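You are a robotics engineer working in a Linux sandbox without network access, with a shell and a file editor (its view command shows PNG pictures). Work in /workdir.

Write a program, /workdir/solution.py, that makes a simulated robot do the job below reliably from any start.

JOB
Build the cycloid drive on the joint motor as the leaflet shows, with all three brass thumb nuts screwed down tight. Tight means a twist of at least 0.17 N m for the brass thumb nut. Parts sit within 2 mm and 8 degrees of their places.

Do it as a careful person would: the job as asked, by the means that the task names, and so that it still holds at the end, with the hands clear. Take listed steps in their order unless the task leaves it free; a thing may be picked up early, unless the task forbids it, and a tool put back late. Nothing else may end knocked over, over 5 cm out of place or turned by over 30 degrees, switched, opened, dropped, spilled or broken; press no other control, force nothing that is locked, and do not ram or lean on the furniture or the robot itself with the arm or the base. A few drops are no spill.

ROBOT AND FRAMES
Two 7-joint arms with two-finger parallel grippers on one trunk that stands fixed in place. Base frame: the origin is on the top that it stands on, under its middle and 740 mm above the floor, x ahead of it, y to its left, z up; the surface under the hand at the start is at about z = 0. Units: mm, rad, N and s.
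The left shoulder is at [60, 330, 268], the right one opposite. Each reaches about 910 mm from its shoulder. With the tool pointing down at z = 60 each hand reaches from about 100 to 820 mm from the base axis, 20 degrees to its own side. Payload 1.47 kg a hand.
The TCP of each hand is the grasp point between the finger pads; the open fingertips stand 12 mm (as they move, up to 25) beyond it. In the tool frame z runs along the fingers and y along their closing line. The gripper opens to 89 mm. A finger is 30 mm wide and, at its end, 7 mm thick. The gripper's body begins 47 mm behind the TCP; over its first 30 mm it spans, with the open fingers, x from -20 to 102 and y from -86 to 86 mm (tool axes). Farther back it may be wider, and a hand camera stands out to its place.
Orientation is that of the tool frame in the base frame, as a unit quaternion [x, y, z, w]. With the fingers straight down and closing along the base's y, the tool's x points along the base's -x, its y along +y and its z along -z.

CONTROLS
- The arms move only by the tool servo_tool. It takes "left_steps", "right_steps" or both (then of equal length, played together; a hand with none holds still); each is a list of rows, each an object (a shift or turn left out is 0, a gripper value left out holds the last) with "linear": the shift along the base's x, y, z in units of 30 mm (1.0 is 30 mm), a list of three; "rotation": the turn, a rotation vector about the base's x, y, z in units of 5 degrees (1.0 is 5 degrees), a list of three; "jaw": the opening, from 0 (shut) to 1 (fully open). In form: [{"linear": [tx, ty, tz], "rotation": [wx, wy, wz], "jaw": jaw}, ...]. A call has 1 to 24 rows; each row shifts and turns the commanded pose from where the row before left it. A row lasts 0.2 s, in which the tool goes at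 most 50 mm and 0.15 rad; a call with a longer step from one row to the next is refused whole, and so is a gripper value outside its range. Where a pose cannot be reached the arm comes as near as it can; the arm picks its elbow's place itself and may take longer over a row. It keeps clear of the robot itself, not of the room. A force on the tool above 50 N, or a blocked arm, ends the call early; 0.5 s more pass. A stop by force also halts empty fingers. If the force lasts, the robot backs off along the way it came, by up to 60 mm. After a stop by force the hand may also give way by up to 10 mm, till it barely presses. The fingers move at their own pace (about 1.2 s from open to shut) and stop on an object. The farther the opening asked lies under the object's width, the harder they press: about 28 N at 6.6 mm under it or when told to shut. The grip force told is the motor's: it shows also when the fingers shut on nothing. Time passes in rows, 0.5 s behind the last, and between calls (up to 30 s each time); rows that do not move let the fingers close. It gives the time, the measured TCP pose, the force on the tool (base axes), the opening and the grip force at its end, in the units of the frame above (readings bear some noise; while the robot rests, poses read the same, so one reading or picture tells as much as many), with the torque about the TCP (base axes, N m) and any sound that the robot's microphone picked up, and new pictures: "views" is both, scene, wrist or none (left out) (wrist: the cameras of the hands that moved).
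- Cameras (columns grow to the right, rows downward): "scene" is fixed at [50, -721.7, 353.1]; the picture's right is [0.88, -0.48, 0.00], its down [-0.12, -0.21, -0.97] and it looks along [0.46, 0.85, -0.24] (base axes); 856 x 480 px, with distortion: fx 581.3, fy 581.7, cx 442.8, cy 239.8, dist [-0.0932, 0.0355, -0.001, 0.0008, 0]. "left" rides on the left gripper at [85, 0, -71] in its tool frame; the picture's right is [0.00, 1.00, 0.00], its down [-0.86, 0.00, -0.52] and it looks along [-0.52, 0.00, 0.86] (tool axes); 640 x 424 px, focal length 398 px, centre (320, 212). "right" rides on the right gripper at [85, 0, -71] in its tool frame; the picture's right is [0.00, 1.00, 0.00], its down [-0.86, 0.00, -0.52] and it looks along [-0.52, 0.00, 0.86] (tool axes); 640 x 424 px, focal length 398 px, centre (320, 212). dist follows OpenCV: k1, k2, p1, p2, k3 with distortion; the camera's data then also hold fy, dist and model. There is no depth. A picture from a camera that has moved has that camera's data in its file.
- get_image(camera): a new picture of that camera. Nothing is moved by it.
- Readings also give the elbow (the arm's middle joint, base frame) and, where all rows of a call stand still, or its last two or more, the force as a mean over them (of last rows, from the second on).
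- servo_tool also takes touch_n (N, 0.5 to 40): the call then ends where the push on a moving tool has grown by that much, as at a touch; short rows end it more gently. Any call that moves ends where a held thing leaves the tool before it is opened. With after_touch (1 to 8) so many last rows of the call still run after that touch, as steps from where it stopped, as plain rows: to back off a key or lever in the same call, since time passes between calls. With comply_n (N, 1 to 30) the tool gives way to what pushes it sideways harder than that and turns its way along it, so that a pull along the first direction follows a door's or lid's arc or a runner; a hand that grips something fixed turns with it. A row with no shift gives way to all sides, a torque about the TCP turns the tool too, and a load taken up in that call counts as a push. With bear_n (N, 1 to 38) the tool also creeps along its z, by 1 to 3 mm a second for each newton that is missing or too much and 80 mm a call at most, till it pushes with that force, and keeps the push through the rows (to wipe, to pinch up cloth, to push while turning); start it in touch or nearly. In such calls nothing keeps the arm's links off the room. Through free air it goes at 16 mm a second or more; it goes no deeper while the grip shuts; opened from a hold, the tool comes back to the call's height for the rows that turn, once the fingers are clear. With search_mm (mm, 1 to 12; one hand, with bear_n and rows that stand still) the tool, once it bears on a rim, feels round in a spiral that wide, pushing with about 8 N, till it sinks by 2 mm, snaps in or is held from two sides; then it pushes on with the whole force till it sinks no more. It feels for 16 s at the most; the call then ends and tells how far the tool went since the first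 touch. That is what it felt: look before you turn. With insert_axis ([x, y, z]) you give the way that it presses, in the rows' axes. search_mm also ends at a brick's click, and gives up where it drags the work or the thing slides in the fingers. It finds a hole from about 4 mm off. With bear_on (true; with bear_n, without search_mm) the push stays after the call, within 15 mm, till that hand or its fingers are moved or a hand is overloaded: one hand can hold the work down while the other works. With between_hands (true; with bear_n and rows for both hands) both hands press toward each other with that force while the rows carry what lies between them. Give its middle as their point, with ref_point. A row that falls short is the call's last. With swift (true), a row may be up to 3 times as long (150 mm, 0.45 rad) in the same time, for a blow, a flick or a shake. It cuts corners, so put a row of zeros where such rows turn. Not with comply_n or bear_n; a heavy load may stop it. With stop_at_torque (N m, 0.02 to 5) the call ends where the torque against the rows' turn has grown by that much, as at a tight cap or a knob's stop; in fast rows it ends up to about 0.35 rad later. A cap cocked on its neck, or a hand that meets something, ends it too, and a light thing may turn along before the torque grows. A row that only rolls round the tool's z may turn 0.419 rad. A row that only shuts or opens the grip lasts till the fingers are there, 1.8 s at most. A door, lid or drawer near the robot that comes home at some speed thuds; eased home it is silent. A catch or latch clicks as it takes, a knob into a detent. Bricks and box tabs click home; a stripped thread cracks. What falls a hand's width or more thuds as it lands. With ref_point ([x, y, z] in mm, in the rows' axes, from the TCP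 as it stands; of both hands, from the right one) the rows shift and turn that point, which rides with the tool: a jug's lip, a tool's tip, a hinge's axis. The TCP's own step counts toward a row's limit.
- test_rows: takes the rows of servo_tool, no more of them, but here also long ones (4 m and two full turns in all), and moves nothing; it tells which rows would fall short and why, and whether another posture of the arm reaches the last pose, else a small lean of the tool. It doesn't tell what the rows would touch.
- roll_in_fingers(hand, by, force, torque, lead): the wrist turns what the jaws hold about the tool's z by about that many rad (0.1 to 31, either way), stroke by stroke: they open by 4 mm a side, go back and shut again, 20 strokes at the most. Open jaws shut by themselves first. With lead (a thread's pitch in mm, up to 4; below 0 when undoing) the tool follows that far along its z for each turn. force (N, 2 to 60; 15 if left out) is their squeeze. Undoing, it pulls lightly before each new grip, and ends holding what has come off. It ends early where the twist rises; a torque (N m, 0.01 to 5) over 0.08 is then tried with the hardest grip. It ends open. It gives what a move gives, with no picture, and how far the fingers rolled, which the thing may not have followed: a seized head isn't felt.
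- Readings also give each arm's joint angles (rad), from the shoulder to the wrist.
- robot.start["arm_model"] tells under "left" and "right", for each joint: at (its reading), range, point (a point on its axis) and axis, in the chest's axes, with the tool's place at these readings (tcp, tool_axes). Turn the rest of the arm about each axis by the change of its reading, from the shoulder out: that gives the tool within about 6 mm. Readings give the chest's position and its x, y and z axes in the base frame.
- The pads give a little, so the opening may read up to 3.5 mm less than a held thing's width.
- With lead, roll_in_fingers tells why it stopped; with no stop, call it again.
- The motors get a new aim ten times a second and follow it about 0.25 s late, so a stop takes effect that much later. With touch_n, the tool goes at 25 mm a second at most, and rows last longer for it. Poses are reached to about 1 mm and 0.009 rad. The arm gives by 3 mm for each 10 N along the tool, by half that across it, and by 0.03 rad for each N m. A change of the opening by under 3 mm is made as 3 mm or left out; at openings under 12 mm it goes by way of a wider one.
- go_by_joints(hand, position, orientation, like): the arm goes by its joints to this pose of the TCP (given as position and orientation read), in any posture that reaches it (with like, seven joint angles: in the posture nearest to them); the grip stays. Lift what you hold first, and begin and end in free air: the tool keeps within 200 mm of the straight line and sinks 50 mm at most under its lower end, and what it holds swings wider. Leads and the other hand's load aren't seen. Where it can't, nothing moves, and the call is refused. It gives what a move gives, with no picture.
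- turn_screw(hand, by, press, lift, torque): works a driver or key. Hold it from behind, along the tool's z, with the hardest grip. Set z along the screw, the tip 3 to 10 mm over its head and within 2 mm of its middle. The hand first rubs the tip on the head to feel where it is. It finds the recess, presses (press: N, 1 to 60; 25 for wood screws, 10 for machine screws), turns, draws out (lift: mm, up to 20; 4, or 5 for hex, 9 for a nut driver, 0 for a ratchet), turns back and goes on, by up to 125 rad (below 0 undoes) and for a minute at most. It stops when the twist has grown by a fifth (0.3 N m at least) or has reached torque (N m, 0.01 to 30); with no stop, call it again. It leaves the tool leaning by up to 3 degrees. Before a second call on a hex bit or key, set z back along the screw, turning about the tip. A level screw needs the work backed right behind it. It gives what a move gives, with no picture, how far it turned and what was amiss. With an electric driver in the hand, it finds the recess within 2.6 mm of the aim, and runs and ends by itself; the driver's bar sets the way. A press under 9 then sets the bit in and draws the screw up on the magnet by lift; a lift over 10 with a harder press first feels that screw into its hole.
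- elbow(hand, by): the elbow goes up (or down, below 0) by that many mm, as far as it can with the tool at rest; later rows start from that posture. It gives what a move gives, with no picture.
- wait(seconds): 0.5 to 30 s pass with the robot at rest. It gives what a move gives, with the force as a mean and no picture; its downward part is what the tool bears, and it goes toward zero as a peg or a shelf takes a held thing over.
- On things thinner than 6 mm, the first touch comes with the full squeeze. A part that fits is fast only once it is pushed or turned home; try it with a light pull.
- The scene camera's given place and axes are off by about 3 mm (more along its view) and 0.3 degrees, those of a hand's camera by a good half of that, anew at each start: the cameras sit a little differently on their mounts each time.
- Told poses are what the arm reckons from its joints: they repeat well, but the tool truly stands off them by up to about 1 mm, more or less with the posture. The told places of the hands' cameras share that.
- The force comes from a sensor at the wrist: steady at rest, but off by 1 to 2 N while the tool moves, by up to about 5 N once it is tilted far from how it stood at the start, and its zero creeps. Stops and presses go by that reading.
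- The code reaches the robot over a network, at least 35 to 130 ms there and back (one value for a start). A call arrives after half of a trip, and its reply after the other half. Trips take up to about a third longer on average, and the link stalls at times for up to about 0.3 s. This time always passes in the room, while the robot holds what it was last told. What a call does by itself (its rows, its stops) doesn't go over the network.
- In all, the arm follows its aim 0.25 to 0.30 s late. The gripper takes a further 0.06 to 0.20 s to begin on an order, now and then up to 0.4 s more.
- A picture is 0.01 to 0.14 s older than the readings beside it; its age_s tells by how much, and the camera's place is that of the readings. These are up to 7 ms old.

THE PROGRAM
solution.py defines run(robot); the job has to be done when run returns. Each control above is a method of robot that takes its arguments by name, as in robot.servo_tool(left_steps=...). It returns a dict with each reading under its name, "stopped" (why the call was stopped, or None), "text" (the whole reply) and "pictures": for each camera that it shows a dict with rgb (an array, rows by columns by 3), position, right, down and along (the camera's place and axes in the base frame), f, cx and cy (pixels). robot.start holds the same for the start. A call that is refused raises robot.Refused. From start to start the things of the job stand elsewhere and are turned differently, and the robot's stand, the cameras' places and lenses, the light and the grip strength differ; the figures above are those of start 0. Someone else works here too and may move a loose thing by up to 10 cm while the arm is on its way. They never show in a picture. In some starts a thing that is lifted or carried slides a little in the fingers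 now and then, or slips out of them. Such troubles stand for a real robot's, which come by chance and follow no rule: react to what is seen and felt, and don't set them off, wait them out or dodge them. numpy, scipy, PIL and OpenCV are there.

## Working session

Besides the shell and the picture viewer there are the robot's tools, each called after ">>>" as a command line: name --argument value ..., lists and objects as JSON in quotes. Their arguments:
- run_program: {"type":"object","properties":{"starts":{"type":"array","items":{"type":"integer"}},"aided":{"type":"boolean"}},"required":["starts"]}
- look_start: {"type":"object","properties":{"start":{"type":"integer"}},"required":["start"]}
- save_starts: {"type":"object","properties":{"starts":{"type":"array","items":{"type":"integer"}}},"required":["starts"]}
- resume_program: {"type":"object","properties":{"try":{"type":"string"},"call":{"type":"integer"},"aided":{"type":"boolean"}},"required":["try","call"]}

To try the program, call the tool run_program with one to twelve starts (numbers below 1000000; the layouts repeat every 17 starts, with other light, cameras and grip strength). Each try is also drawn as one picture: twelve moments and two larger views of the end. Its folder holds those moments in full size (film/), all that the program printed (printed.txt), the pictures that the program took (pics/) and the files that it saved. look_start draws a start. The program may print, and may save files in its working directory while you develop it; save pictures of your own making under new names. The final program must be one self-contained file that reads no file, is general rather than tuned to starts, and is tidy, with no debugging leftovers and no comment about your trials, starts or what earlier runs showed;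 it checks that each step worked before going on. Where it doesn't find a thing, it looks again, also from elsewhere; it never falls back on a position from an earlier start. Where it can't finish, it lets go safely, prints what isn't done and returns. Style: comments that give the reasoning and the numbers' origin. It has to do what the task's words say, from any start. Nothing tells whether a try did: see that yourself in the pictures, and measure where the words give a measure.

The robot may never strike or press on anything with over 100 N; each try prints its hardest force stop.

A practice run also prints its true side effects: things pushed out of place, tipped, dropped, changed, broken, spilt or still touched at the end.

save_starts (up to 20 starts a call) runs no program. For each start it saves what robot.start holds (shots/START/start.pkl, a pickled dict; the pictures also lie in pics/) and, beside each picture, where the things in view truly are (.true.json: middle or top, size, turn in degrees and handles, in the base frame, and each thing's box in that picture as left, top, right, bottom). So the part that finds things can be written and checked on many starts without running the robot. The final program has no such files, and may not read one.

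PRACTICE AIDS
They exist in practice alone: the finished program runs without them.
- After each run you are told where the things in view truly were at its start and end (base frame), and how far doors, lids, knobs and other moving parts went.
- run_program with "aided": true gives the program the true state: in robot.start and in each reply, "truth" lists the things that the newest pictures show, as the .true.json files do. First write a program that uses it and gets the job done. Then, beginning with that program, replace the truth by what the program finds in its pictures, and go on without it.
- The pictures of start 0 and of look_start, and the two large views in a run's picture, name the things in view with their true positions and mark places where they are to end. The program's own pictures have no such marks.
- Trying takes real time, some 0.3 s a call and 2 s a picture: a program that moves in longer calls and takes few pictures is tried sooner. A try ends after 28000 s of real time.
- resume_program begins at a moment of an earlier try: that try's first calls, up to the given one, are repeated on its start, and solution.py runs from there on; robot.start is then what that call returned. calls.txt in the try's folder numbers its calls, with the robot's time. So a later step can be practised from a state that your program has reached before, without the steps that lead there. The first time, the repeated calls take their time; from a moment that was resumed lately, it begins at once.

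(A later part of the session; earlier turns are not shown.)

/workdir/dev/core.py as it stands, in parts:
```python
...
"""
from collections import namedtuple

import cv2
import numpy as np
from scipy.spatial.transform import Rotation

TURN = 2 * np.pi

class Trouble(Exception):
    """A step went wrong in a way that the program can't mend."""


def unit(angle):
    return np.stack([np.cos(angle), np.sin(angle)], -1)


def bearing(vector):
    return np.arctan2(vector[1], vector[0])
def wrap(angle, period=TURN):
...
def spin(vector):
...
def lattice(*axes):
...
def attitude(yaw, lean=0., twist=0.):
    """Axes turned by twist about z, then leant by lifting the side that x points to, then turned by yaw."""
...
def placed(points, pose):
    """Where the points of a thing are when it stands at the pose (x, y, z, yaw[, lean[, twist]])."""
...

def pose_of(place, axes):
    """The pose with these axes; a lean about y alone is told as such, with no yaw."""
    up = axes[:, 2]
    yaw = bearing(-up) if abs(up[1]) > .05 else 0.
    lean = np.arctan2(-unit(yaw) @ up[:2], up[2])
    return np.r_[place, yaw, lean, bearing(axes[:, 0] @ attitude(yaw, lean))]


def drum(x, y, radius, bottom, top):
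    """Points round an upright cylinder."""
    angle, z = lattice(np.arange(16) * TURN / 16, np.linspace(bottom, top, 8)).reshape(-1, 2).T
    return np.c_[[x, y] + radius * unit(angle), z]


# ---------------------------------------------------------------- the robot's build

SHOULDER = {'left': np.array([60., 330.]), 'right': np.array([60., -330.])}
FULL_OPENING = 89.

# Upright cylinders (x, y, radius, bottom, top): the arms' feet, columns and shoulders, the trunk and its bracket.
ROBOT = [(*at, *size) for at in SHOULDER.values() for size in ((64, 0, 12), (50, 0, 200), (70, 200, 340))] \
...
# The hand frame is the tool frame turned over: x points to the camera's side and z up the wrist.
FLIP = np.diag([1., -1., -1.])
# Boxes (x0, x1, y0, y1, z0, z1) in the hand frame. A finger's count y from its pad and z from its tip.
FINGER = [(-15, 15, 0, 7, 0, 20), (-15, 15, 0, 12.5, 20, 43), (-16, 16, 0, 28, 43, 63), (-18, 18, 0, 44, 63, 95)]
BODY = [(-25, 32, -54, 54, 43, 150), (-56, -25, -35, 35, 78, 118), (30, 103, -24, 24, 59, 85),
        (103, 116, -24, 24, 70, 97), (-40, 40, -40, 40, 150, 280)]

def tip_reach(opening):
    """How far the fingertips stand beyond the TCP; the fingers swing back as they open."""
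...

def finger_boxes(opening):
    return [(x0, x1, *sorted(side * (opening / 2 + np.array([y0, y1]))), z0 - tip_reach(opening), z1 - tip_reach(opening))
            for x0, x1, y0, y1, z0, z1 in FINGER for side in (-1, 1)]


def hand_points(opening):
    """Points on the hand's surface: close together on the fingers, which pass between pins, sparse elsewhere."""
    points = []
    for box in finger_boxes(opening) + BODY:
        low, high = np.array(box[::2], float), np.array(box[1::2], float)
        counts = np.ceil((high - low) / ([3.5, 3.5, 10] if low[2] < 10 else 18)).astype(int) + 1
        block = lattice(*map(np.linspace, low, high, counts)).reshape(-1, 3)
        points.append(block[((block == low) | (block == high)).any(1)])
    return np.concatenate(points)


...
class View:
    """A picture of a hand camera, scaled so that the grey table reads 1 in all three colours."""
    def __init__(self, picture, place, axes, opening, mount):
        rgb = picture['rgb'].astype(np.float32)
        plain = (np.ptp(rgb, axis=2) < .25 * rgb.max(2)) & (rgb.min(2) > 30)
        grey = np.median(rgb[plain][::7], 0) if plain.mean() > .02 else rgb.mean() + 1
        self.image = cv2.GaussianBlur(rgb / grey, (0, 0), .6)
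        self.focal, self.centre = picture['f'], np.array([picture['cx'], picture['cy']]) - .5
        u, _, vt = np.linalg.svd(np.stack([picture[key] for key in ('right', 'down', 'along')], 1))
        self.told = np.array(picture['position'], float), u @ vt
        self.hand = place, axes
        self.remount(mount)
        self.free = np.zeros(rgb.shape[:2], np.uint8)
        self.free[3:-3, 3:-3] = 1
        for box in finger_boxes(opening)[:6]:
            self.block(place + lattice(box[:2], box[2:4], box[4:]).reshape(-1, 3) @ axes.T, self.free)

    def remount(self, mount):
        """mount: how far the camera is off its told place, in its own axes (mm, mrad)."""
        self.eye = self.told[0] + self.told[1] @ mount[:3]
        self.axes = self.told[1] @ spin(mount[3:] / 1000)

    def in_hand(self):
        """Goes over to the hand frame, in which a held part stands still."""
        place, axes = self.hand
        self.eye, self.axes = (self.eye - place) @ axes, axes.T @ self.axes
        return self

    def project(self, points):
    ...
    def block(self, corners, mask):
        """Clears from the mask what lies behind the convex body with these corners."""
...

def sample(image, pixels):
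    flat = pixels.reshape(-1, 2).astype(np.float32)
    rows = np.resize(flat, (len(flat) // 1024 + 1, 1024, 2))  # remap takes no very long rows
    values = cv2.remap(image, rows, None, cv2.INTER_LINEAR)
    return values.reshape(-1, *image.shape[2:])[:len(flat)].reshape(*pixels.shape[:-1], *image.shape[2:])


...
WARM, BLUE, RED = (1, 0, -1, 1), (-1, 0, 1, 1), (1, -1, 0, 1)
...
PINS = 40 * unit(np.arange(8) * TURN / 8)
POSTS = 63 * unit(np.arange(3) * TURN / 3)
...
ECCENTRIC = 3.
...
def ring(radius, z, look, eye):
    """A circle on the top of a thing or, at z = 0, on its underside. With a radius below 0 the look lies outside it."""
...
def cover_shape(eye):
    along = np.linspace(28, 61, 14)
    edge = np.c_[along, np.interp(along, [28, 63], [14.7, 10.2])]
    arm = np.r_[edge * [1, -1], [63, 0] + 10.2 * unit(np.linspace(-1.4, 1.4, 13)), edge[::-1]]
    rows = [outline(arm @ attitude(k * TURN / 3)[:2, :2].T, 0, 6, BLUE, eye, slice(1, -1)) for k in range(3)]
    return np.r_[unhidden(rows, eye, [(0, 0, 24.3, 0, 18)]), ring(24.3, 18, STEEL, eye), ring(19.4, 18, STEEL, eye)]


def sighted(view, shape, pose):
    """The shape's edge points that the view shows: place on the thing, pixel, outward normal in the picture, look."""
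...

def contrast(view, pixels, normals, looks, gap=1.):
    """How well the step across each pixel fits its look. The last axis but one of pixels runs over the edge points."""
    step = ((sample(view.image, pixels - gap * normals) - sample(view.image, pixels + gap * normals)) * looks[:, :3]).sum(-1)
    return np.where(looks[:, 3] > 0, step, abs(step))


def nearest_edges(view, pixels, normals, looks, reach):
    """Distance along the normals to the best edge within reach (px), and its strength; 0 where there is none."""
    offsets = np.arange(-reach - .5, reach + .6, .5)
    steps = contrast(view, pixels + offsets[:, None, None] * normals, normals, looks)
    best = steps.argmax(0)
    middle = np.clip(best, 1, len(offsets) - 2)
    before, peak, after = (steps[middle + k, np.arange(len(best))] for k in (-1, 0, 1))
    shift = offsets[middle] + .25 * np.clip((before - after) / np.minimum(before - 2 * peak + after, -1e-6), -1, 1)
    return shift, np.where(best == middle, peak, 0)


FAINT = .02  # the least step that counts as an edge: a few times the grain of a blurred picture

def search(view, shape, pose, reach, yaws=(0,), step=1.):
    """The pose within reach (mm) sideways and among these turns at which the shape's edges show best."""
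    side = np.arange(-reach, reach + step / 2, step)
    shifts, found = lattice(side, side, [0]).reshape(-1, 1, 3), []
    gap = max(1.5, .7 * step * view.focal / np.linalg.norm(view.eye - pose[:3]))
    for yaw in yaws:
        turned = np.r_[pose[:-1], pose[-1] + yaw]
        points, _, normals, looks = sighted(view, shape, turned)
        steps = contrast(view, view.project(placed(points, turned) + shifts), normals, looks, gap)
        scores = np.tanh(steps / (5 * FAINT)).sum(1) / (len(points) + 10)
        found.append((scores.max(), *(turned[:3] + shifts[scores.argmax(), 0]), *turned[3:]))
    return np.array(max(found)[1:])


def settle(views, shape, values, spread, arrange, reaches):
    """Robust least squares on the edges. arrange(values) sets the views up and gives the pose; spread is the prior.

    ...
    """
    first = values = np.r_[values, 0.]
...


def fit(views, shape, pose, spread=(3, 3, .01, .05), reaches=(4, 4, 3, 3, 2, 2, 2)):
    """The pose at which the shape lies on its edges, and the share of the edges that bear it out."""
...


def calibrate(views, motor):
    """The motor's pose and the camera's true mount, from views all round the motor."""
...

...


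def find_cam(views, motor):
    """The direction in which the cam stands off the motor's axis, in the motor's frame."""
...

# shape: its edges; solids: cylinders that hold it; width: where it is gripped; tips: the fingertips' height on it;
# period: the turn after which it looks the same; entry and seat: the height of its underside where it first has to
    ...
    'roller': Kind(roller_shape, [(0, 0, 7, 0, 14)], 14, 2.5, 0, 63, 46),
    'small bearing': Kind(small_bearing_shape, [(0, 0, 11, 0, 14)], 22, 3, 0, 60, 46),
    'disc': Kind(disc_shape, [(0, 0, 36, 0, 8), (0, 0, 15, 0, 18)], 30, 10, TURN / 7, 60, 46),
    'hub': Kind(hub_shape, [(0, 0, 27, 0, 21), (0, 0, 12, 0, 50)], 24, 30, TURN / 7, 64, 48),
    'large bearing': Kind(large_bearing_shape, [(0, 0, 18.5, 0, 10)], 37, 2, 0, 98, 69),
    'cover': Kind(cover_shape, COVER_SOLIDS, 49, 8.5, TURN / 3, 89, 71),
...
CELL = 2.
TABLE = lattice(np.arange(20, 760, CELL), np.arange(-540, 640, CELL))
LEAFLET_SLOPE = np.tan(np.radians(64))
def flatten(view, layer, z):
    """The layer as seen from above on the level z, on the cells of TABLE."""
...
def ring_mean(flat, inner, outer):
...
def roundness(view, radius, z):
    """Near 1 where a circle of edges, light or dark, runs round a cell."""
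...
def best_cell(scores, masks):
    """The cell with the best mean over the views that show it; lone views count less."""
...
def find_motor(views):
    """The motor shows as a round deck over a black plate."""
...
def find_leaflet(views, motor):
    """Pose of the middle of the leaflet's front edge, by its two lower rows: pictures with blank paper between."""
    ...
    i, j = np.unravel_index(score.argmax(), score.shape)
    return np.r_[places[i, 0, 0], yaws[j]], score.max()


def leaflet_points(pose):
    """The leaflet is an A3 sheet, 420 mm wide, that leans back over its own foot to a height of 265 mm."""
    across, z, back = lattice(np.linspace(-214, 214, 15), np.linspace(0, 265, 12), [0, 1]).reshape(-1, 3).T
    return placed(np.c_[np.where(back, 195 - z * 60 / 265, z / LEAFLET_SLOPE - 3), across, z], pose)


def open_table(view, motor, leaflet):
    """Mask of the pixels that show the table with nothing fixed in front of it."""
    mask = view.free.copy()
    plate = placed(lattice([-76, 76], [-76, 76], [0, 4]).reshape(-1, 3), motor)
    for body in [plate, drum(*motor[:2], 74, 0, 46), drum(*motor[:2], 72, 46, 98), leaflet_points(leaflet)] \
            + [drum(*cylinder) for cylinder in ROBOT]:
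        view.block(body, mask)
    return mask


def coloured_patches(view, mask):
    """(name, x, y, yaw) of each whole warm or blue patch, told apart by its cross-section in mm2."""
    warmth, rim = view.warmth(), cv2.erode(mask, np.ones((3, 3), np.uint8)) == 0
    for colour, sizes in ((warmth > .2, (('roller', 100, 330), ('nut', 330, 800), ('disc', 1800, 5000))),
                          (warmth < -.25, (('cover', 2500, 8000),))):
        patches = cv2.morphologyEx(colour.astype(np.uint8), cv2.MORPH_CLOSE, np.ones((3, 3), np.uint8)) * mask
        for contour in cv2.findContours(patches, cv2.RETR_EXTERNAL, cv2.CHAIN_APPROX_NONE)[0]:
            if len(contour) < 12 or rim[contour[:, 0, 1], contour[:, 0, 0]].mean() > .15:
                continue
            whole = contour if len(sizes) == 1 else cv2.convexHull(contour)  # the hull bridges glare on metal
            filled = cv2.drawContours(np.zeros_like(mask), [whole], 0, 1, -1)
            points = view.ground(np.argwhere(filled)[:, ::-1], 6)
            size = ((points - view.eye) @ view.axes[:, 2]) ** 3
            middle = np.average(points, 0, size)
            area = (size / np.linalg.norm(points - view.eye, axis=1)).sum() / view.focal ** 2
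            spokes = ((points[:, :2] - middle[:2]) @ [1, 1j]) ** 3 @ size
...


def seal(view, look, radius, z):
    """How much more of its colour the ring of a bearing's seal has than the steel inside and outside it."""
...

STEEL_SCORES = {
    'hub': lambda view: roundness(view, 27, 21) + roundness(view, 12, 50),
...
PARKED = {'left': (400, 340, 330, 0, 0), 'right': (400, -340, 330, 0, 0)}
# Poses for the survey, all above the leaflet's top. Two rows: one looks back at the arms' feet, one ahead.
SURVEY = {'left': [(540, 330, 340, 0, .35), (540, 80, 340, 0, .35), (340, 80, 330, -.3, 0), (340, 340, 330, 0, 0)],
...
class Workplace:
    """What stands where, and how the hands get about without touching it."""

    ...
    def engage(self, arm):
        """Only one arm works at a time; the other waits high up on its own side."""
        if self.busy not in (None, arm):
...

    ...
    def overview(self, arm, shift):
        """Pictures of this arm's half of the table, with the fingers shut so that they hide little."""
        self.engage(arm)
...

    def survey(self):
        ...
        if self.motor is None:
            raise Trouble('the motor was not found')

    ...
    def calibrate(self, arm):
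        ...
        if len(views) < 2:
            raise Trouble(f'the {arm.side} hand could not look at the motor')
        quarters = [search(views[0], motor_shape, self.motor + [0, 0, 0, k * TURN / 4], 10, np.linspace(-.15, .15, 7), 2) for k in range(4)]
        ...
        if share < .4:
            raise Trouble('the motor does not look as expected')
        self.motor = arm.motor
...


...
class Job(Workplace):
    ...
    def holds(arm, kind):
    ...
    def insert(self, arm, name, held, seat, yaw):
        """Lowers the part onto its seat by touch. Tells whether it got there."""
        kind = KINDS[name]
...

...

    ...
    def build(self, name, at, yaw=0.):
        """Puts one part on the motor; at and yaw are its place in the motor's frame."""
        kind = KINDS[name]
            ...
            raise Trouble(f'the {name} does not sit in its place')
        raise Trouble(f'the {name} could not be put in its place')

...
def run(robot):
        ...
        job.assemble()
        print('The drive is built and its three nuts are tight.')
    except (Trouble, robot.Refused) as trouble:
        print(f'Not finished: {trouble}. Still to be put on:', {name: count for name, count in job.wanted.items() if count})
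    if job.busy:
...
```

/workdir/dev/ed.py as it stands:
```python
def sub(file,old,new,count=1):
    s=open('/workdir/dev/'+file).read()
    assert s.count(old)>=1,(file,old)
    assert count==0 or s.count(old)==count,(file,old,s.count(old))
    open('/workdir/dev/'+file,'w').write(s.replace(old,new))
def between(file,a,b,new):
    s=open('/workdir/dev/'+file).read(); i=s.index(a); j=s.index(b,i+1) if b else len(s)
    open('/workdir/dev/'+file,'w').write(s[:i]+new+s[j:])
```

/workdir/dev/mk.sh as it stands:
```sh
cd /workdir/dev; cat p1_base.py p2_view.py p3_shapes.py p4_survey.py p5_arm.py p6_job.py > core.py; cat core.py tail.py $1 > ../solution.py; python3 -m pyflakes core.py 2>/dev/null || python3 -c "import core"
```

View /workdir/pics/s.png

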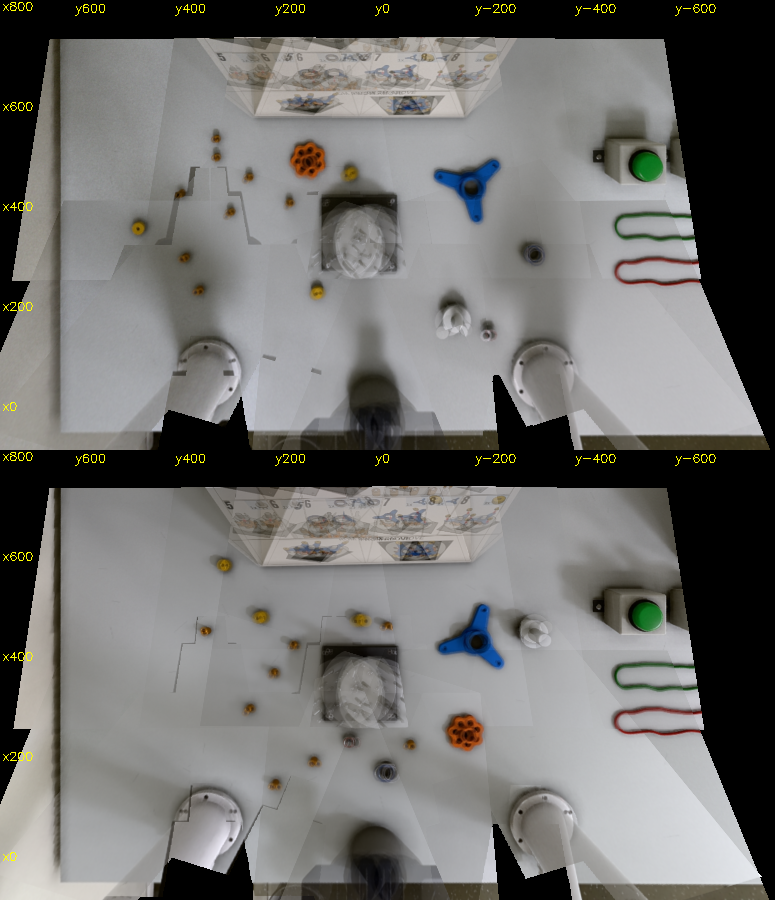

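```bash
cd /workdir/dev; cat > e.py <<'E'
from ed import *
# ---------------- p1
between('p1_base.py','class Trouble','def unit','''class Trouble(Exception):
    """A step went wrong in a way that the program can't mend."""


class Missed(Exception):
    """A part is not where it was thought to be, so the table has to be looked over again."""


''')
between('p1_base.py','def pose_of','# ---------------------------------------------------------------- the robot','''def pose_of(place, axes):
    yaw, lean = bearing(-axes[:, 2]), np.arccos(np.clip(axes[2, 2], -1, 1))
    return np.r_[place, yaw, lean, bearing(axes[:, 0] @ attitude(yaw, lean))]


def drum(x, y, radius, bottom, top):
    """Points round an upright cylinder."""
    angle, z = lattice(np.arange(16) * TURN / 16, np.linspace(bottom, top, 5)).reshape(-1, 2).T
    return np.c_[[x, y] + radius * unit(angle), z]


def gap(points, cylinders):
    """The least distance of the points from the upright cylinders (x, y, radius, bottom, top), up to 50 mm."""
    x, y, radius, bottom, top = np.reshape(cylinders, (-1, 5)).T
    aside = np.hypot(points[:, :1] - x, points[:, 1:2] - y) - radius
    return np.maximum(aside, np.maximum(points[:, 2:] - top, bottom - points[:, 2:])).min(initial=50)


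''')
sub('p1_base.py','''FLIP = np.diag([1., -1., -1.])
''','''FLIP = np.diag([1., -1., -1.])
# The camera's nominal place and axes (right, down, along) in the hand frame; calibration finds what it is off by.
CAMERA_PLACE = np.array([85., 0., 71.])
CAMERA_AXES = np.array([[0, -1, 0], [-.856, 0, .517], [-.517, 0, -.856]]).T
''')
sub('p1_base.py','''def finger_boxes''','''def tip_depth(opening, lean):
    """How far the lowest corner of the fingertips lies under the TCP."""
    return tip_reach(opening) * np.cos(lean) + 15 * abs(np.sin(lean))


def finger_boxes''')
# ---------------- p2
between('p2_view.py',"        u, _, vt = np.linalg.svd","        self.hand = place","")
between('p2_view.py',"    def remount","    def in_hand",'''    def remount(self, mount):
        """mount: how far the camera is off its nominal place, in its own axes (mm, mrad)."""
        place, axes = self.hand
        self.eye = place + axes @ (CAMERA_PLACE + CAMERA_AXES @ mount[:3])
        self.axes = axes @ CAMERA_AXES @ spin(mount[3:] / 1000)

''')
sub('p2_view.py','''

def sample''','''
    def hued(self, least, most):
        """Mask of the strongly coloured pixels with a hue between these (degrees)."""
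        hue, saturation, value = cv2.split(cv2.cvtColor(self.image, cv2.COLOR_RGB2HSV))
        return (hue > least) & (hue < most) & (saturation > .5) & (value > .12)


def sample''')
# ---------------- p3
sub('p3_shapes.py','ring(19.4, 18','ring(18.9, 18')
between('p3_shapes.py','def search(','def settle','''def search(views, shape, poses, reach, depth=0., step=1.):
    """That one of the poses, shifted by up to reach sideways and depth in z, at which the shape's edges show best."""
    side = np.arange(-reach, reach + step / 2, step)
    shifts, found = lattice(side, side, np.arange(-depth, depth + 1, 2 * step)).reshape(-1, 1, 3), []
    for pose in poses:
        scores = 0
        for view in views:
            points, _, normals, looks = sighted(view, shape, pose)
            if len(points):
                span = max(1.5, .7 * step * view.focal / np.linalg.norm(view.eye - pose[:3]))
                steps = contrast(view, view.project(placed(points, pose) + shifts), normals, looks, span)
                scores = scores + np.tanh(steps / (5 * FAINT)).sum(1) / (len(points) + 10)
        found.append((np.max(scores), *(pose[:3] + shifts[np.argmax(scores), 0]), *pose[3:]))
    return np.array(max(found)[1:])


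''')
between('p3_shapes.py','def contrast','def nearest_edges','''def contrast(view, pixels, normals, looks, span=1.):
    """How well the step across each pixel fits its look. The last axis but one of pixels runs over the edge points."""
    step = ((sample(view.image, pixels - span * normals) - sample(view.image, pixels + span * normals)) * looks[:, :3]).sum(-1)
    return np.where(looks[:, 3] > 0, step, abs(step))


''')
between('p3_shapes.py','def fit(','def calibrate','')
between('p3_shapes.py','# shape: its edges',None,'''# ---------------------------------------------------------------- parts

# shape: its edges; solids: cylinders that hold it; width and grip: the diameter and height at which it is gripped;
# ledge: the top of what is wider below that; period: the turn after which it looks the same; entry and seat: the
# height of its underside where it first has to fit and where it rests; rests: the leans at which it lies still.
Kind = namedtuple('Kind', 'shape solids width grip ledge period entry seat rests')
COVER_SOLIDS = [(0, 0, 24.5, 0, 18), (0, 0, 29, 0, 6)] \\
    + [(*(post * at / 63), radius, 0, 6) for post in POSTS for at, radius in ((32, 16), (48, 13.5), (63, 10.5))]
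EITHER_END = (0, TURN / 4)  # rollers and bearings are the same both ways up
KINDS = {
    'roller': Kind(roller_shape, [(0, 0, 7, 0, 14)], 14, 7, 0, 0, 63, 46, EITHER_END),
    'small bearing': Kind(small_bearing_shape, [(0, 0, 11, 0, 14)], 22, 7, 0, 0, 60, 46, EITHER_END),
    'disc': Kind(disc_shape, [(0, 0, 36, 0, 8), (0, 0, 15, 0, 18)], 30, 14, 8, TURN / 7, 60, 46, (0,)),
    'hub': Kind(hub_shape, [(0, 0, 27, 0, 21), (0, 0, 12, 0, 50)], 24, 36, 21, TURN / 7, 64, 48, (0, 2.05, np.pi)),
    'large bearing': Kind(large_bearing_shape, [(0, 0, 18.5, 0, 10)], 37, 5, 0, 0, 98, 69, EITHER_END),
    'cover': Kind(cover_shape, COVER_SOLIDS, 49, 12.5, 6, TURN / 3, 89, 71, (0,)),
    'nut': Kind(nut_shape, [(0, 0, 11.75, 4.5, 13), (0, 0, 8, 0, 4.5)], 23.5, 7.5, 0, 0, 89, 82.3, (0, TURN / 4, np.pi)),
}
MOTOR_SOLIDS = [(0, 0, 75, 0, 4), (0, 0, 72, 0, 46), (0, 0, 9.5, 46, 60), (0, 0, 3, 46, 77)] \\
    + [(x, y, 25, 0, 7) for x in (-58, 58) for y in (-58, 58)] + [(*pin, 3, 46, 63) for pin in PINS] \\
    + [(*post, radius, 46, top) for post in POSTS for radius, top in ((6, 71), (3, 89))]


def solids_at(solids, pose):
    solids = np.array(solids, float)
    base = placed(solids[:, [0, 1, 3]], pose)
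    return np.c_[base[:, :2], solids[:, 2], base[:, 2], solids[:, 4] + pose[2]]


class Part:
    """A part at a pose of its underside's middle. One that is astray may lie on top of something, and askew."""

    def __init__(self, name, place, axes, astray=False):
        self.name, self.kind, self.astray = name, KINDS[name], astray
        self.place, self.axes, self.pose = place, axes, pose_of(place, axes)
        self.middle = place + self.kind.grip * axes[:, 2]  # the point that the fingers take between them
        self.heading = bearing(axes[:, 0])
        self.tilt = min(self.pose[4], np.pi - self.pose[4]) if self.kind.rests is EITHER_END else self.pose[4]

    @classmethod
    def resting(cls, name, spot, yaw=0., lean=0., astray=False):
        """The part with its middle over the spot and its lowest point at the spot's height."""
        part = cls(name, np.zeros(3), attitude(yaw, lean))
        return cls(name, spot - np.r_[part.middle[:2], part.bottom()], part.axes, astray)

    def moved(self, place, axes):
        return Part(self.name, place + axes @ self.place, axes @ self.axes, self.astray)

    def held_at(self, place, axes):
        """The part in the frame of a hand with this place and these axes."""
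        return self.moved(-place @ axes, axes.T)

    def points(self):
        return np.concatenate([drum(*solid) for solid in self.kind.solids]) @ self.axes.T + self.place

    def bottom(self):
        return self.points()[:, 2].min()

    def solids(self):
        if self.pose[4] < .05:
            return solids_at(self.kind.solids, self.pose)
        points = self.points()
        return [(*self.middle[:2], np.linalg.norm((points - self.middle)[:, :2], axis=1).max(), *np.sort(points[:, 2])[[0, -1]])]

    def fitted(self, views, spread):
        """The part as it lies on its edges, and the share of the edges that bear it out.

        spread: how far it may be off along x, y and z, in tilt and in its turn about z.
        """
        def arrange(values):
            turn = spin(values[3:])
            return pose_of(self.middle + values[:3] + turn @ (self.place - self.middle), turn @ self.axes)

        spread = np.maximum(spread, 1e-4)[[0, 1, 2, 3, 3, 4]]
        values, share = settle(views, self.kind.shape, np.zeros(6), spread, arrange, (4, 4, 3, 3, 2, 2, 2))
        pose = arrange(values)
        return Part(self.name, pose[:3], attitude(*pose[3:]), self.astray), share

    def located(self, views, reach, spread, depth=0., turns=(0,)):
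        """As fitted, after a search among these turns about the upright through its middle."""
        poses = [pose_of(self.middle + turn @ (self.place - self.middle), turn @ self.axes) for turn in map(attitude, turns)]
        pose = search(views, self.kind.shape, poses, reach, depth)
        return Part(self.name, pose[:3], attitude(*pose[3:]), self.astray).fitted(views, spread)

    def identified(self, views, reach):
        """As located, for the one of its ways of resting that fits best. A part that fell may lie in any of them."""
        results, spot = [], np.r_[self.middle[:2], self.bottom() * self.astray]
        depth, spread = (6, (3, 3, 4, .1, .1)) if self.astray else (0, (3, 3, .4, 0, .1))
        for lean in self.kind.rests:
            turns = np.arange(0, self.kind.period + .01, .05) if lean in (0, np.pi) else np.arange(0, TURN, .25)
            part, share = Part.resting(self.name, spot, 0, lean, self.astray).located(views, reach, spread, depth, turns)
            results.append((share + .08 * (lean == 0), part, share))  # in doubt it stands upright, as nearly all do
        return max(results, key=lambda result: result[0])[1:]
''')
# ---------------- p4
between('p4_survey.py','def leaflet_points','def coloured_patches','''def leaflet_points(pose):
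    """The leaflet is an A3 sheet, 420 mm wide, that leans back over its own foot to a height of 265 mm."""
    across, z, back = lattice(np.linspace(-214, 214, 15), np.linspace(0, 265, 12), [0, 1]).reshape(-1, 3).T
    return placed(np.c_[np.where(back, 195 - z * 60 / 265, z / LEAFLET_SLOPE - 3), across, z], pose)


def fixed_solids(motor, leaflet):
    """Cylinders for all that stays: the robot, the motor, the leaflet as a flight of steps, and two things of the room.

    The wall stands 600 mm to the left of the motor, and another job's rig begins 440 mm to its right.
    """
    steps = [(back + 32, across, 40, 0, min((back + 22) * LEAFLET_SLOPE, 267))
             for back in range(0, 133, 22) for across in np.linspace(-190, 190, 11)]
    room = [(motor[0], motor[1] + 5600, 5000, 0, 2000), (motor[0] + 110, motor[1] - 640, 200, 0, 130)]
    return np.concatenate([ROBOT, solids_at(MOTOR_SOLIDS, motor), solids_at(steps, leaflet), room])


def mask_without(view, bodies):
    """Mask of the pixels that show none of these convex bodies, nor the robot."""
    mask = view.free.copy()
    for body in bodies + [drum(*cylinder) for cylinder in ROBOT]:
        view.block(body, mask)
    return mask


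def motor_bodies(motor):
    plate = placed(lattice([-76, 76], [-76, 76], [0, 4]).reshape(-1, 3), motor)
    return [plate, drum(*motor[:2], 74, 0, 46), drum(*motor[:2], 72, 46, 98)]


''')
between('p4_survey.py','STEEL_SCORES',None,'''def colour(view, mask, hues, radius, z):
    return 2 * ring_mean(flatten(view, view.hued(*hues) * mask, z), 0, radius)


# How much each cell looks like a part that rests at the height z. In the scaled pictures bronze has a hue of 32 to 37
# degrees, brass 39 to 46, the disc 13 to 27 and the cover 211 to 216.
LIKENESS = {
    'hub': lambda view, mask, z: roundness(view, 27, z + 21) + roundness(view, 12, z + 50),
    'large bearing': lambda view, mask, z:
        roundness(view, 18.5, z + 7) + roundness(view, 12, z + 10) + 5 * seal(view, BLUE, 15.2, z + 10),
    'small bearing': lambda view, mask, z:
        roundness(view, 11, z + 9) + roundness(view, 6.5, z + 14) + 5 * seal(view, RED, 8.8, z + 14),
    'roller': lambda view, mask, z: colour(view, mask, (29, 50), 7, z + 7),
    'nut': lambda view, mask, z: colour(view, mask, (36, 55), 11, z + 8),
    'disc': lambda view, mask, z: colour(view, mask, (8, 28), 35, z + 6),
    'cover': lambda view, mask, z: colour(view, mask, (200, 225), 32, z + 8),
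}


def likeliest(name, views, masks, zone, levels):
    """(quality, x, y, z) of the place in the zone that looks most like the part. Only at its true height do views agree."""
    _, _, radius, _, top = KINDS[name].solids[0]
    results = []
    for z in levels:
        shown = [ring_mean(flatten(view, mask, z + top), 0, radius) ** 4 * zone for view, mask in zip(views, masks)]
        place, quality = best_cell([LIKENESS[name](view, mask, z) for view, mask in zip(views, masks)], shown)
        results.append((quality, *place, z))
    return max(results)


def commonest(patches, zone):
    """(x, y, yaw) on which the most patches within the zone agree, or None."""
    votes = np.reshape(patches, (-1, 3))
    if len(votes):
        cells = ((votes[:, :2] - TABLE[0, 0]) / CELL).round()
        votes = votes[sample(zone.astype(np.uint8), cells[:, ::-1]) > 0]
    if not len(votes):
        return None
    near = np.linalg.norm(votes[:, None, :2] - votes[:, :2], axis=2) < 10
    group = votes[near[near.sum(1).argmax()]]
    return *np.median(group[:, :2], 0), bearing(unit(3 * group[:, 2]).sum(0)) / 3
''')
E
python3 e.py
cat > p5_arm.py <<'E'


# ---------------------------------------------------------------- moving an arm

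PARKED = {'left': np.array([400., 340, 360, 0, 0]), 'right': np.array([400., -340, 360, 0, 0])}
# Joint angles near the parked poses. An arm keeps its posture from there on; the left elbow has to lean in, off the wall.
POSTURE = {'left': [-.5, -.55, .35, 2.19, .2, 1.45, -.2], 'right': [0, -.48, 0, 2.19, 0, 1.42, 0]}


class Arm:
    """One arm. A pose is (x, y, z, yaw, lean) of its hand frame, with the yaw not wrapped: joint 7 has its ends."""

    def __init__(self, robot, side):
        self.robot, self.side, self.shoulder = robot, side, SHOULDER[side]
        self.mount, self.motor = np.zeros(6), None
        self.held, self.span = None, 0.  # the part in the hand frame, and the opening at which it is held
        self.yaw, self.swivel = 0., None
        self.read(robot.start, anew=True)

    def read(self, reply, anew=False):
        """Takes in a reply; anew, rows count from where the tool stands. Gives why the call stopped, or None."""
        stopped = reply['stopped']
        self.place = np.array(reply[self.side + '_position'], float)
        self.axes = Rotation.from_quat(reply[self.side + '_orientation']).as_matrix() @ FLIP
        self.opening, self.joints = reply[self.side + '_gripper_width'], reply[self.side + '_joint angles']
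        self.yaw += wrap(bearing(self.axes[:, 1]) - TURN / 4 - self.yaw)
        lost = self.held and (self.opening < self.span - 3 or 'left the tool' in (stopped or ''))
        if anew or stopped or lost:
            self.aim = self.place, self.axes
        if lost:
            self.held = None
            raise Missed
        return stopped

    def outward(self, place):
        """The yaw that puts the camera on the far side from the shoulder: the middle of joint 7's range."""
        return bearing(place[:2] - self.shoulder)

    def wrist_range(self, pose):
        """How far from the shoulder's axis the wrist is: under 205 mm the elbow is at its end, over 690 it is straight."""
        return np.hypot(*(pose[:2] - 250 * np.sin(pose[4]) * unit(pose[3]) - self.shoulder))

    def pose(self):
        place, axes = self.aim
        return np.r_[place, self.yaw + wrap(bearing(axes[:, 1]) - TURN / 4 - self.yaw), np.arctan2(axes[2, 0], axes[2, 2])]

    def arc(self, start, goal, step):
        """Poses from start to goal that swing round the shoulder, so that the arm never folds up on the way."""
        first, last = (np.r_[np.hypot(*(pose[:2] - self.shoulder)), self.outward(pose), pose[2:]] for pose in (start, goal))
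        change = last - first
        length = np.linalg.norm(change[:3] * [1, max(first[0], last[0]), 1])
        count = int(np.ceil(max(length / step, np.hypot(*change[3:]) / .125, 1)))  # a row may turn 0.15 rad
        way = first + np.arange(1, count + 1)[:, None] / count * change
        return list(np.c_[self.shoulder + way[:, :1] * unit(way[:, 1]), way[:, 2:]])

    def through(self, stops, step):
        return [pose for start, goal in zip([self.pose(), *stops], stops) for pose in self.arc(start, goal, step)]

    def rows(self, frames):
        return [{'linear': list((place - before) / 30),
                 'rotation': list(Rotation.from_matrix(axes @ turned.T).as_rotvec(degrees=True) / 5)}
                for (before, turned), (place, axes) in zip([self.aim, *frames], frames)]

    def reaches(self, way, then):
        """Whether the arm can follow the way and then take these poses. The test takes 24 rows, so the way is thinned out."""
        poses = way[::-1][::len(way) // (24 - len(then)) + 1][::-1] + list(then)
        rows = self.rows([(pose[:3], attitude(*pose[3:])) for pose in poses])
        return 'every row is in reach' in self.robot.test_rows(**{self.side + '_steps': rows})['text']

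    def play(self, frames, opening=None, **options):
        """Moves through (place, axes) frames. Gives why it stopped on the way, or None."""
        for first in range(0, len(frames), 24):
            rows = self.rows(frames[first:first + 24])
            if opening is not None:
                rows[0]['jaw'] = opening / FULL_OPENING
            self.aim = frames[first + len(rows) - 1]
            stopped = self.read(self.robot.servo_tool(**{self.side + '_steps': rows}, **options))
            if stopped or np.linalg.norm(self.place - self.aim[0]) > 5:
                self.aim = self.place, self.axes
                return stopped or 'the arm fell short'
        return None

    def go(self, stops, opening=None, step=40., **options):
        return self.play([(pose[:3], attitude(*pose[3:])) for pose in self.through(stops, step)], opening, **options)

    def shift(self, by, turn=(0, 0, 0), step=20., **options):
        """A straight move from the commanded pose. A last row that stands still lets the arm settle."""
        count = int(np.ceil(max(np.linalg.norm(by) / step, np.linalg.norm(turn) / .1, 1)))
        return self.play([(self.aim[0] + share * np.array(by), spin(share * np.array(turn)) @ self.aim[1])
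                          for share in np.minimum(np.arange(1, count + 2) / count, 1)], **options)

    def home_in(self, goal):
        """The arm reaches poses in steps of about 1 mm and 0.01 rad. This takes the step that is nearest the goal."""
        for _ in range(3):
            off, turn = goal[:3] - self.place, Rotation.from_matrix(attitude(*goal[3:]) @ self.axes.T).as_rotvec()
            if abs(off[:2]).max() < .6 and abs(turn).max() < .007:
                return
            self.shift(np.round(off * .9), turn * (abs(turn) > .006))

    def swung_out(self):
        """Joint 3 swings the elbow sideways, and it creeps over many moves."""
        return self.swivel is None or abs(self.joints[2] - self.swivel) > .3

    def take_posture(self):
        goal = PARKED[self.side]
        orientation = Rotation.from_matrix(attitude(*goal[3:]) @ FLIP).as_quat()
        reply = self.robot.go_by_joints(hand=self.side, position=list(goal[:3]), orientation=list(orientation),
                                        like=POSTURE[self.side])
        self.yaw = goal[3]
        self.read(reply, anew=True)
        self.swivel = self.joints[2]

    def jaws(self, opening):
        self.held = None
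        self.read(self.robot.servo_tool(**{self.side + '_steps': [{'jaw': opening / FULL_OPENING}]}))

    def look(self):
        """A picture bears no readings, so they are taken just before it, with the arm at rest."""
        self.read(self.robot.wait(seconds=.5))
        picture = self.robot.get_image(camera=self.side)['pictures'][self.side]
        return View(picture, self.place, self.axes, self.opening, self.mount)
E
cat > p6_job.py <<'E'


# ---------------------------------------------------------------- the workplace

# Poses for the survey, all above the leaflet's top. Two rows: one looks back at the arms' feet, one ahead.
SURVEY = {'left': [(540, 330, 340, 0, .35), (540, 80, 340, 0, .35), (340, 80, 330, -.3, 0), (340, 340, 330, 0, 0)],
          'right': [(540, -260, 340, 0, .35), (540, -40, 340, 0, .35), (340, -80, 330, .3, 0), (340, -300, 330, 0, 0)]}
MARGIN = 8  # kept from everything on the way
LIFT = 16  # parts are carried this low over the table: just above the small ones, and not far to fall


def raised(pose, by):
    return pose + [0, 0, by, 0, 0]


def backed(pose, by):
    """The hand drawn back along its fingers."""
    return pose + np.r_[by * attitude(*pose[3:])[:, 2], 0, 0]


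class Workplace:
    """What stands where, and how the hands get about without touching it."""

    def __init__(self, robot):
        self.robot = robot
        self.arms = [Arm(robot, side) for side in SHOULDER]
        self.busy = None
        self.motor = self.leaflet = self.fixed = None
        self.cam = np.zeros(2)
        self.loose, self.built, self.mistaken = [], [], []
        self.wanted = dict.fromkeys(KINDS, 1) | {'roller': len(PINS), 'nut': len(POSTS)}
        self.shifts = cycle([(0, 0), (-25, 70), (30, -70)])

    def solids(self, besides=None):
        return np.concatenate([self.fixed] + [part.solids() for part in self.loose + self.built if part is not besides])

    @staticmethod
    def near(points, solids):
        """The solids that come within 30 mm of the points' box."""
        low, high = points.min(0) - 30, points.max(0) + 30
        aside = np.linalg.norm(solids[:, :2] - solids[:, :2].clip(low[:2], high[:2]), axis=1)
        return solids[(aside < solids[:, 2]) & (solids[:, 4] > low[2])]

    def clearance(self, points, poses, solids):
        """The least gap that these points of the hand frame keep, over all poses; the hand's body also from the table."""
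        gaps = []
        for pose in poses:
            at = placed(points, pose)
            gaps += [gap(at, self.near(at, solids)), at[points[:, 2] > 40, 2].min()]
        return min(gaps)

    def headroom(self, points, pose, solids):
        """The least z of the hand at which these points of it pass over the table and what stands on it."""
        at = placed(points, raised(pose, -pose[2]))
        x, y, radius, _, top = self.near(at, solids[solids[:, 4] < 300]).T  # what is taller has to be gone round
        over = np.hypot(at[:, :1] - x, at[:, 1:2] - y) < radius + MARGIN
        return (np.max(over * (top + MARGIN), axis=1, initial=LIFT) - at[:, 2]).max()

    @staticmethod
    def bulk(arm, opening=None):
        """Points on the hand and on what it holds."""
        return np.concatenate([hand_points(max(arm.opening, opening or 0))] + ([arm.held.points()] if arm.held else []))

    def travel(self, arm, goal, opening=None, then=()):
        """Goes to the goal by a clear way, provided that the arm can then take the further poses. Tells whether it did.

        An empty hand flies level; one with a part keeps low, and climbs only over what is in the way.
        """
        points, solids, step = self.bulk(arm, opening), self.solids(), 20 if arm.held else 35
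        for detour in (False, True):
            start = arm.pose()
            middle = (start + goal) / 2
            middle[:2] = arm.shoulder + 360 * unit(arm.outward(middle))
            way = np.array([start] + arm.through([middle] * detour + [goal], step))
            heights = np.array([self.headroom(points, pose, solids) for pose in way])
            if arm.held:
                apart = np.maximum(abs(np.arange(len(way))[:, None] - np.arange(len(way))) - 1, 0)
                way[:, 2] = np.maximum((heights - 25 * apart).max(1), min(start[2], goal[2]))
            else:
                way[:, 2] = max(*heights, start[2], goal[2])
            way = arm.through([*way, goal], 1.3 * step)
            if self.clearance(points, way, solids) >= min(MARGIN, self.clearance(points, [start, goal], solids)) - 2 \
                    and arm.reaches(way, then) and not arm.go(way, opening):
                return True
        return False

    def engage(self, arm):
        """Only one arm works at a time; the other waits high up on its own side."""
        if self.busy not in (None, arm):
            self.park(self.busy)
        if arm.swung_out():
            self.park(arm)
        self.busy = arm

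    def park(self, arm):
        goal = PARKED[arm.side]
        arrived = np.allclose(arm.pose(), goal, atol=2) or self.motor is not None and self.travel(arm, goal)
        if not arrived:
            arm.shift([0, 0, max(goal[2] - arm.place[2], 0)])
        if not arrived or arm.swung_out():
            arm.take_posture()
        self.busy = None

    def overview(self, arm, shift):
        """Pictures of this arm's half of the table, with the fingers shut so that they hide little."""
        self.engage(arm)
        self.park(arm)
        views = []
        for pose in SURVEY[arm.side]:
            arm.go([pose + np.r_[shift, 0, 0, 0]], opening=0)
            views.append(arm.look())
        arm.go([PARKED[arm.side]])
        return views

    def round_motor(self, arm):
        """Close pictures of the motor from four sides."""
        self.engage(arm)
        yaws = arm.outward(self.motor) + np.array([-1.9, -.65, .65, 1.9])
        return [arm.look() for yaw in yaws if self.travel(arm, np.r_[self.motor[:2] + 25 * unit(yaw), 195, yaw, 0], 0)]

    def calibrate(self, arm):
        """Each arm keeps its own figure of the motor, so that its own errors cancel."""
        views = self.round_motor(arm)
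        if len(views) < 2:
            raise Trouble(f'the {arm.side} hand could not look at the motor')
        quarters = [[self.motor + [0, 0, 0, k * TURN / 4 + turn] for turn in np.linspace(-.15, .15, 7)] for k in range(4)]
        guesses = [search(views[:1], motor_shape, poses, 10, step=2) for poses in quarters]
        arm.motor, arm.mount, share = max((calibrate(views, pose) for pose in guesses), key=lambda result: result[2])
        if share < .4:
            raise Trouble('the motor does not look as expected')
        self.motor, self.fixed = arm.motor, fixed_solids(arm.motor, self.leaflet)
        for view in views:
            view.remount(arm.mount)
        self.cam += unit(find_cam(views, arm.motor))

    def survey(self):
        """Finds all loose parts anew. If any is missing, it adds views from other places and from round the motor."""
        views = []
        for _ in range(2):
            shift = next(self.shifts)
            fresh = [(arm, self.overview(arm, shift)) for arm in self.arms]
            views += [view for _, some in fresh for view in some]
            if self.motor is None:
                place, quality = find_motor(views)
                if quality < .3:
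                    continue
                self.motor = np.r_[place, 0, 0]
                self.leaflet = find_leaflet(views, self.motor)
                self.fixed = fixed_solids(self.motor, self.leaflet)
                for arm, some in fresh:
                    self.calibrate(arm)
                    for view in some:
                        view.remount(arm.mount)
            self.sort_out(views)
            if not self.missing():
                return
        if self.motor is None:
            raise Trouble('the motor was not found')
        views += self.round_motor(self.arms[int(self.motor[1] < 0)])
        for name in self.missing():
            self.hunt(name, views)

    def missing(self):
        return [name for name, count in self.wanted.items() for _ in range(count - sum(part.name == name for part in self.loose))]

    def zone(self, name):
        """The cells of TABLE where this part may yet be: between wall and rig, and off the parts already found."""
        zone = (abs(TABLE[..., 1] - self.motor[1] - 75) < 515) & (TABLE[..., 0] > 40)
        for *centre, radius, _, _ in [solid for part in self.loose for solid in part.solids()]:
            zone &= np.linalg.norm(TABLE - centre, axis=2) > radius + 5
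        for part in self.mistaken:
            zone &= (np.linalg.norm(TABLE - part.middle[:2], axis=2) > 8) | (part.name != name)
        return zone

    def sort_out(self, views):
        """Lists the parts on the open table: the coloured ones by their patches, then the steel ones by their circles."""
        masks = [mask_without(view, motor_bodies(self.motor) + [leaflet_points(self.leaflet)]) for view in views]
        patches = [patch for view, mask in zip(views, masks) for patch in coloured_patches(view, mask)]
        self.loose = []
        for name in ('cover', 'disc', 'nut', 'roller'):
            for _ in range(self.wanted[name]):
                found = commonest([patch[1:] for patch in patches if patch[0] == name], self.zone(name))
                if found:
                    self.loose.append(Part.resting(name, [*found[:2], 0], found[2]))
        for name in ('hub', 'large bearing', 'small bearing'):
            if self.wanted[name]:
                quality, *spot = likeliest(name, views, masks, self.zone(name), [0])
                if quality > .4:
                    self.loose.append(Part.resting(name, spot))

    def hunt(self, name, views):
        """Looks for a part that may have fallen on its side, or onto the motor's plate, its deck or what is built on it."""
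        known = self.loose + [part for part in self.built if part.name in ('roller', 'nut') and name in ('roller', 'nut')]
        bodies = [part.middle + 1.2 * (part.points() - part.middle) for part in known] + [leaflet_points(self.leaflet)]
        masks = [mask_without(view, bodies) for view in views]
        quality, *spot = likeliest(name, views, masks, self.zone(name), [3, *range(46, 95, 8)])
        if quality > .15:
            self.loose.append(Part.resting(name, spot, astray=True))


# ---------------------------------------------------------------- picking up and putting down

# Leans of the hand. Beyond the first the camera would meet the table, beyond the last the gripper's body.
LEANS = (-.7, -.6, -.45, -.3, 0, .5, .75, 1., 1.15)
# pose: of the hand when it grips; width: of the part between the pads; opening: of the fingers on their way there.
Grasp = namedtuple('Grasp', 'cost arm pose width opening')


def lowerings(held, width):
    """(cost, lean of the hand, the part's lean at rest) for the ways to put a held part down, the best first.

    Leaning the hand stands a fallen part up: let go within 0.5 rad of upright, it drops onto its foot.
    """
    ways = []
    for lean in LEANS:
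        part = held.moved(np.zeros(3), attitude(0, lean))
        fall = max(part.bottom() + tip_depth(width, lean) + 1.5, 0)  # where the fingertips meet the table first
        ways += [(20 * rank + 8 * abs(part.tilt - rest) + fall + abs(lean), lean, rest)
                 for rank, rest in enumerate(held.kind.rests) if abs(part.tilt - rest) < (.25 if rest else .52)]
    return sorted(ways)


class Picker(Workplace):
    def __init__(self, robot):
        super().__init__(robot)
        self.failed = []  # poses at which a grip came to nothing

    def grasps(self, part, leans, offsets):
        """Ways to grip the part, the best first; offsets are the places across the pads where it may lie."""
        kind, solids, found = part.kind, self.solids(part), []
        floor = part.bottom() + kind.ledge * (part.tilt < .5)
        if abs(part.axes[2, 2]) > .8:
            sides = [(yaw, kind.width) for yaw in np.arange(24) * TURN / 24]
        else:  # on its side, it is taken across its axis or by its ends
            length = max(solid[4] for solid in kind.solids)
            sides = [(part.pose[3] + k * TURN / 4, length if k % 2 else kind.width) for k in range(4)]
        for (yaw, width), lean, offset in product(sides, leans, offsets):
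            axes, opening = attitude(yaw, lean), width + (6 if part.astray else 10)
            place = part.middle - axes @ [offset, 0, 4 - tip_reach(width)]
            place[2] = max(place[2], floor + 2.2 + tip_depth(width, lean))
            held, points, pose = part.held_at(place, axes), hand_points(opening), np.r_[place, yaw, lean]
            ways = lowerings(held, width)
            if not ways or abs(held.middle[0]) > 13 or held.middle[2] < 1 - tip_reach(width):
                continue
            room = min(self.clearance(points, [backed(pose, by) for by in (0, 45, 100, 160)], solids),
                       5 * gap((placed(points, pose) - part.place) @ part.axes, kind.solids))
            for arm in self.arms:
                turn = wrap(yaw - arm.outward(place))
                if room > 1.5 and abs(turn) < 2.65 and 205 < arm.wrist_range(pose) < 690:  # joint 7 ends at about 3 rad
                    across = max(-place[1] * np.sign(arm.shoulder[1]), 0)
                    cost = ways[0][0] + abs(arm.wrist_range(pose) - 380) / 60 + across / 40 + 2 * (arm is not self.busy) \
                        + abs(turn) + 4 * abs(lean) - min(room, 10) \
                        + 8 * sum(np.allclose(place, at, atol=15) and np.allclose(axes, its, atol=.4) for at, its in self.failed)
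                    found.append(Grasp(cost, arm, np.r_[place, arm.outward(place) + turn, lean], width, opening))
        return sorted(found, key=lambda grasp: grasp.cost)

    def approach(self, part):
        """Brings a hand to where it looks at the part; upright and squarely if possible. Gives the grasp, or None."""
        plain = part.tilt < .1 and not part.astray
        for leans, offsets in [([0], [0])] * plain + [(LEANS, (0, -10, 10))]:
            grasps = self.grasps(part, leans, offsets)
            for arm in dict.fromkeys(grasp.arm for grasp in grasps):
                self.engage(arm)
                for grasp in [grasp for grasp in grasps if grasp.arm is arm][:25]:
                    further = [backed(grasp.pose, 80), backed(grasp.pose, -5), raised(grasp.pose, LIFT + 10)]
                    if self.travel(arm, backed(grasp.pose, 160), grasp.opening, further):
                        return grasp
        return None

    def examine(self, grasp, part):
        """Looks at the part from afar and from close by. Gives it as it is found, and the grasp's pose shifted onto it."""
        arm, views, found = grasp.arm, [], part
        for reach in (9, 4):
            views.append(arm.look())
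            found, _ = found.identified(views, reach)
            if found.fitted(views[-1:], np.zeros(5))[1] < .3:  # the newest picture counts: someone may have moved it
                self.mistaken = self.mistaken[-2:] + [part]
                arm.go([backed(grasp.pose, 160)])
                raise Missed
            pose = grasp.pose + np.r_[found.middle - part.middle, 0, 0]
            if self.clearance(hand_points(grasp.opening), [backed(pose, 45)], self.solids(part)) < 1:
                return found, None
            arm.go([backed(pose, 45)])
        same = abs(found.tilt - part.tilt) < .3 and abs(found.axes[:, 2] @ part.axes[:, 2]) > .985
        clear = self.clearance(hand_points(grasp.opening), [pose], self.solids(part)) > 1
        return found, pose if same and clear else None

    def pick(self, name):
        """Tries to pick up a part of this name, the one nearest the motor first. Gives the arm that holds it, or None."""
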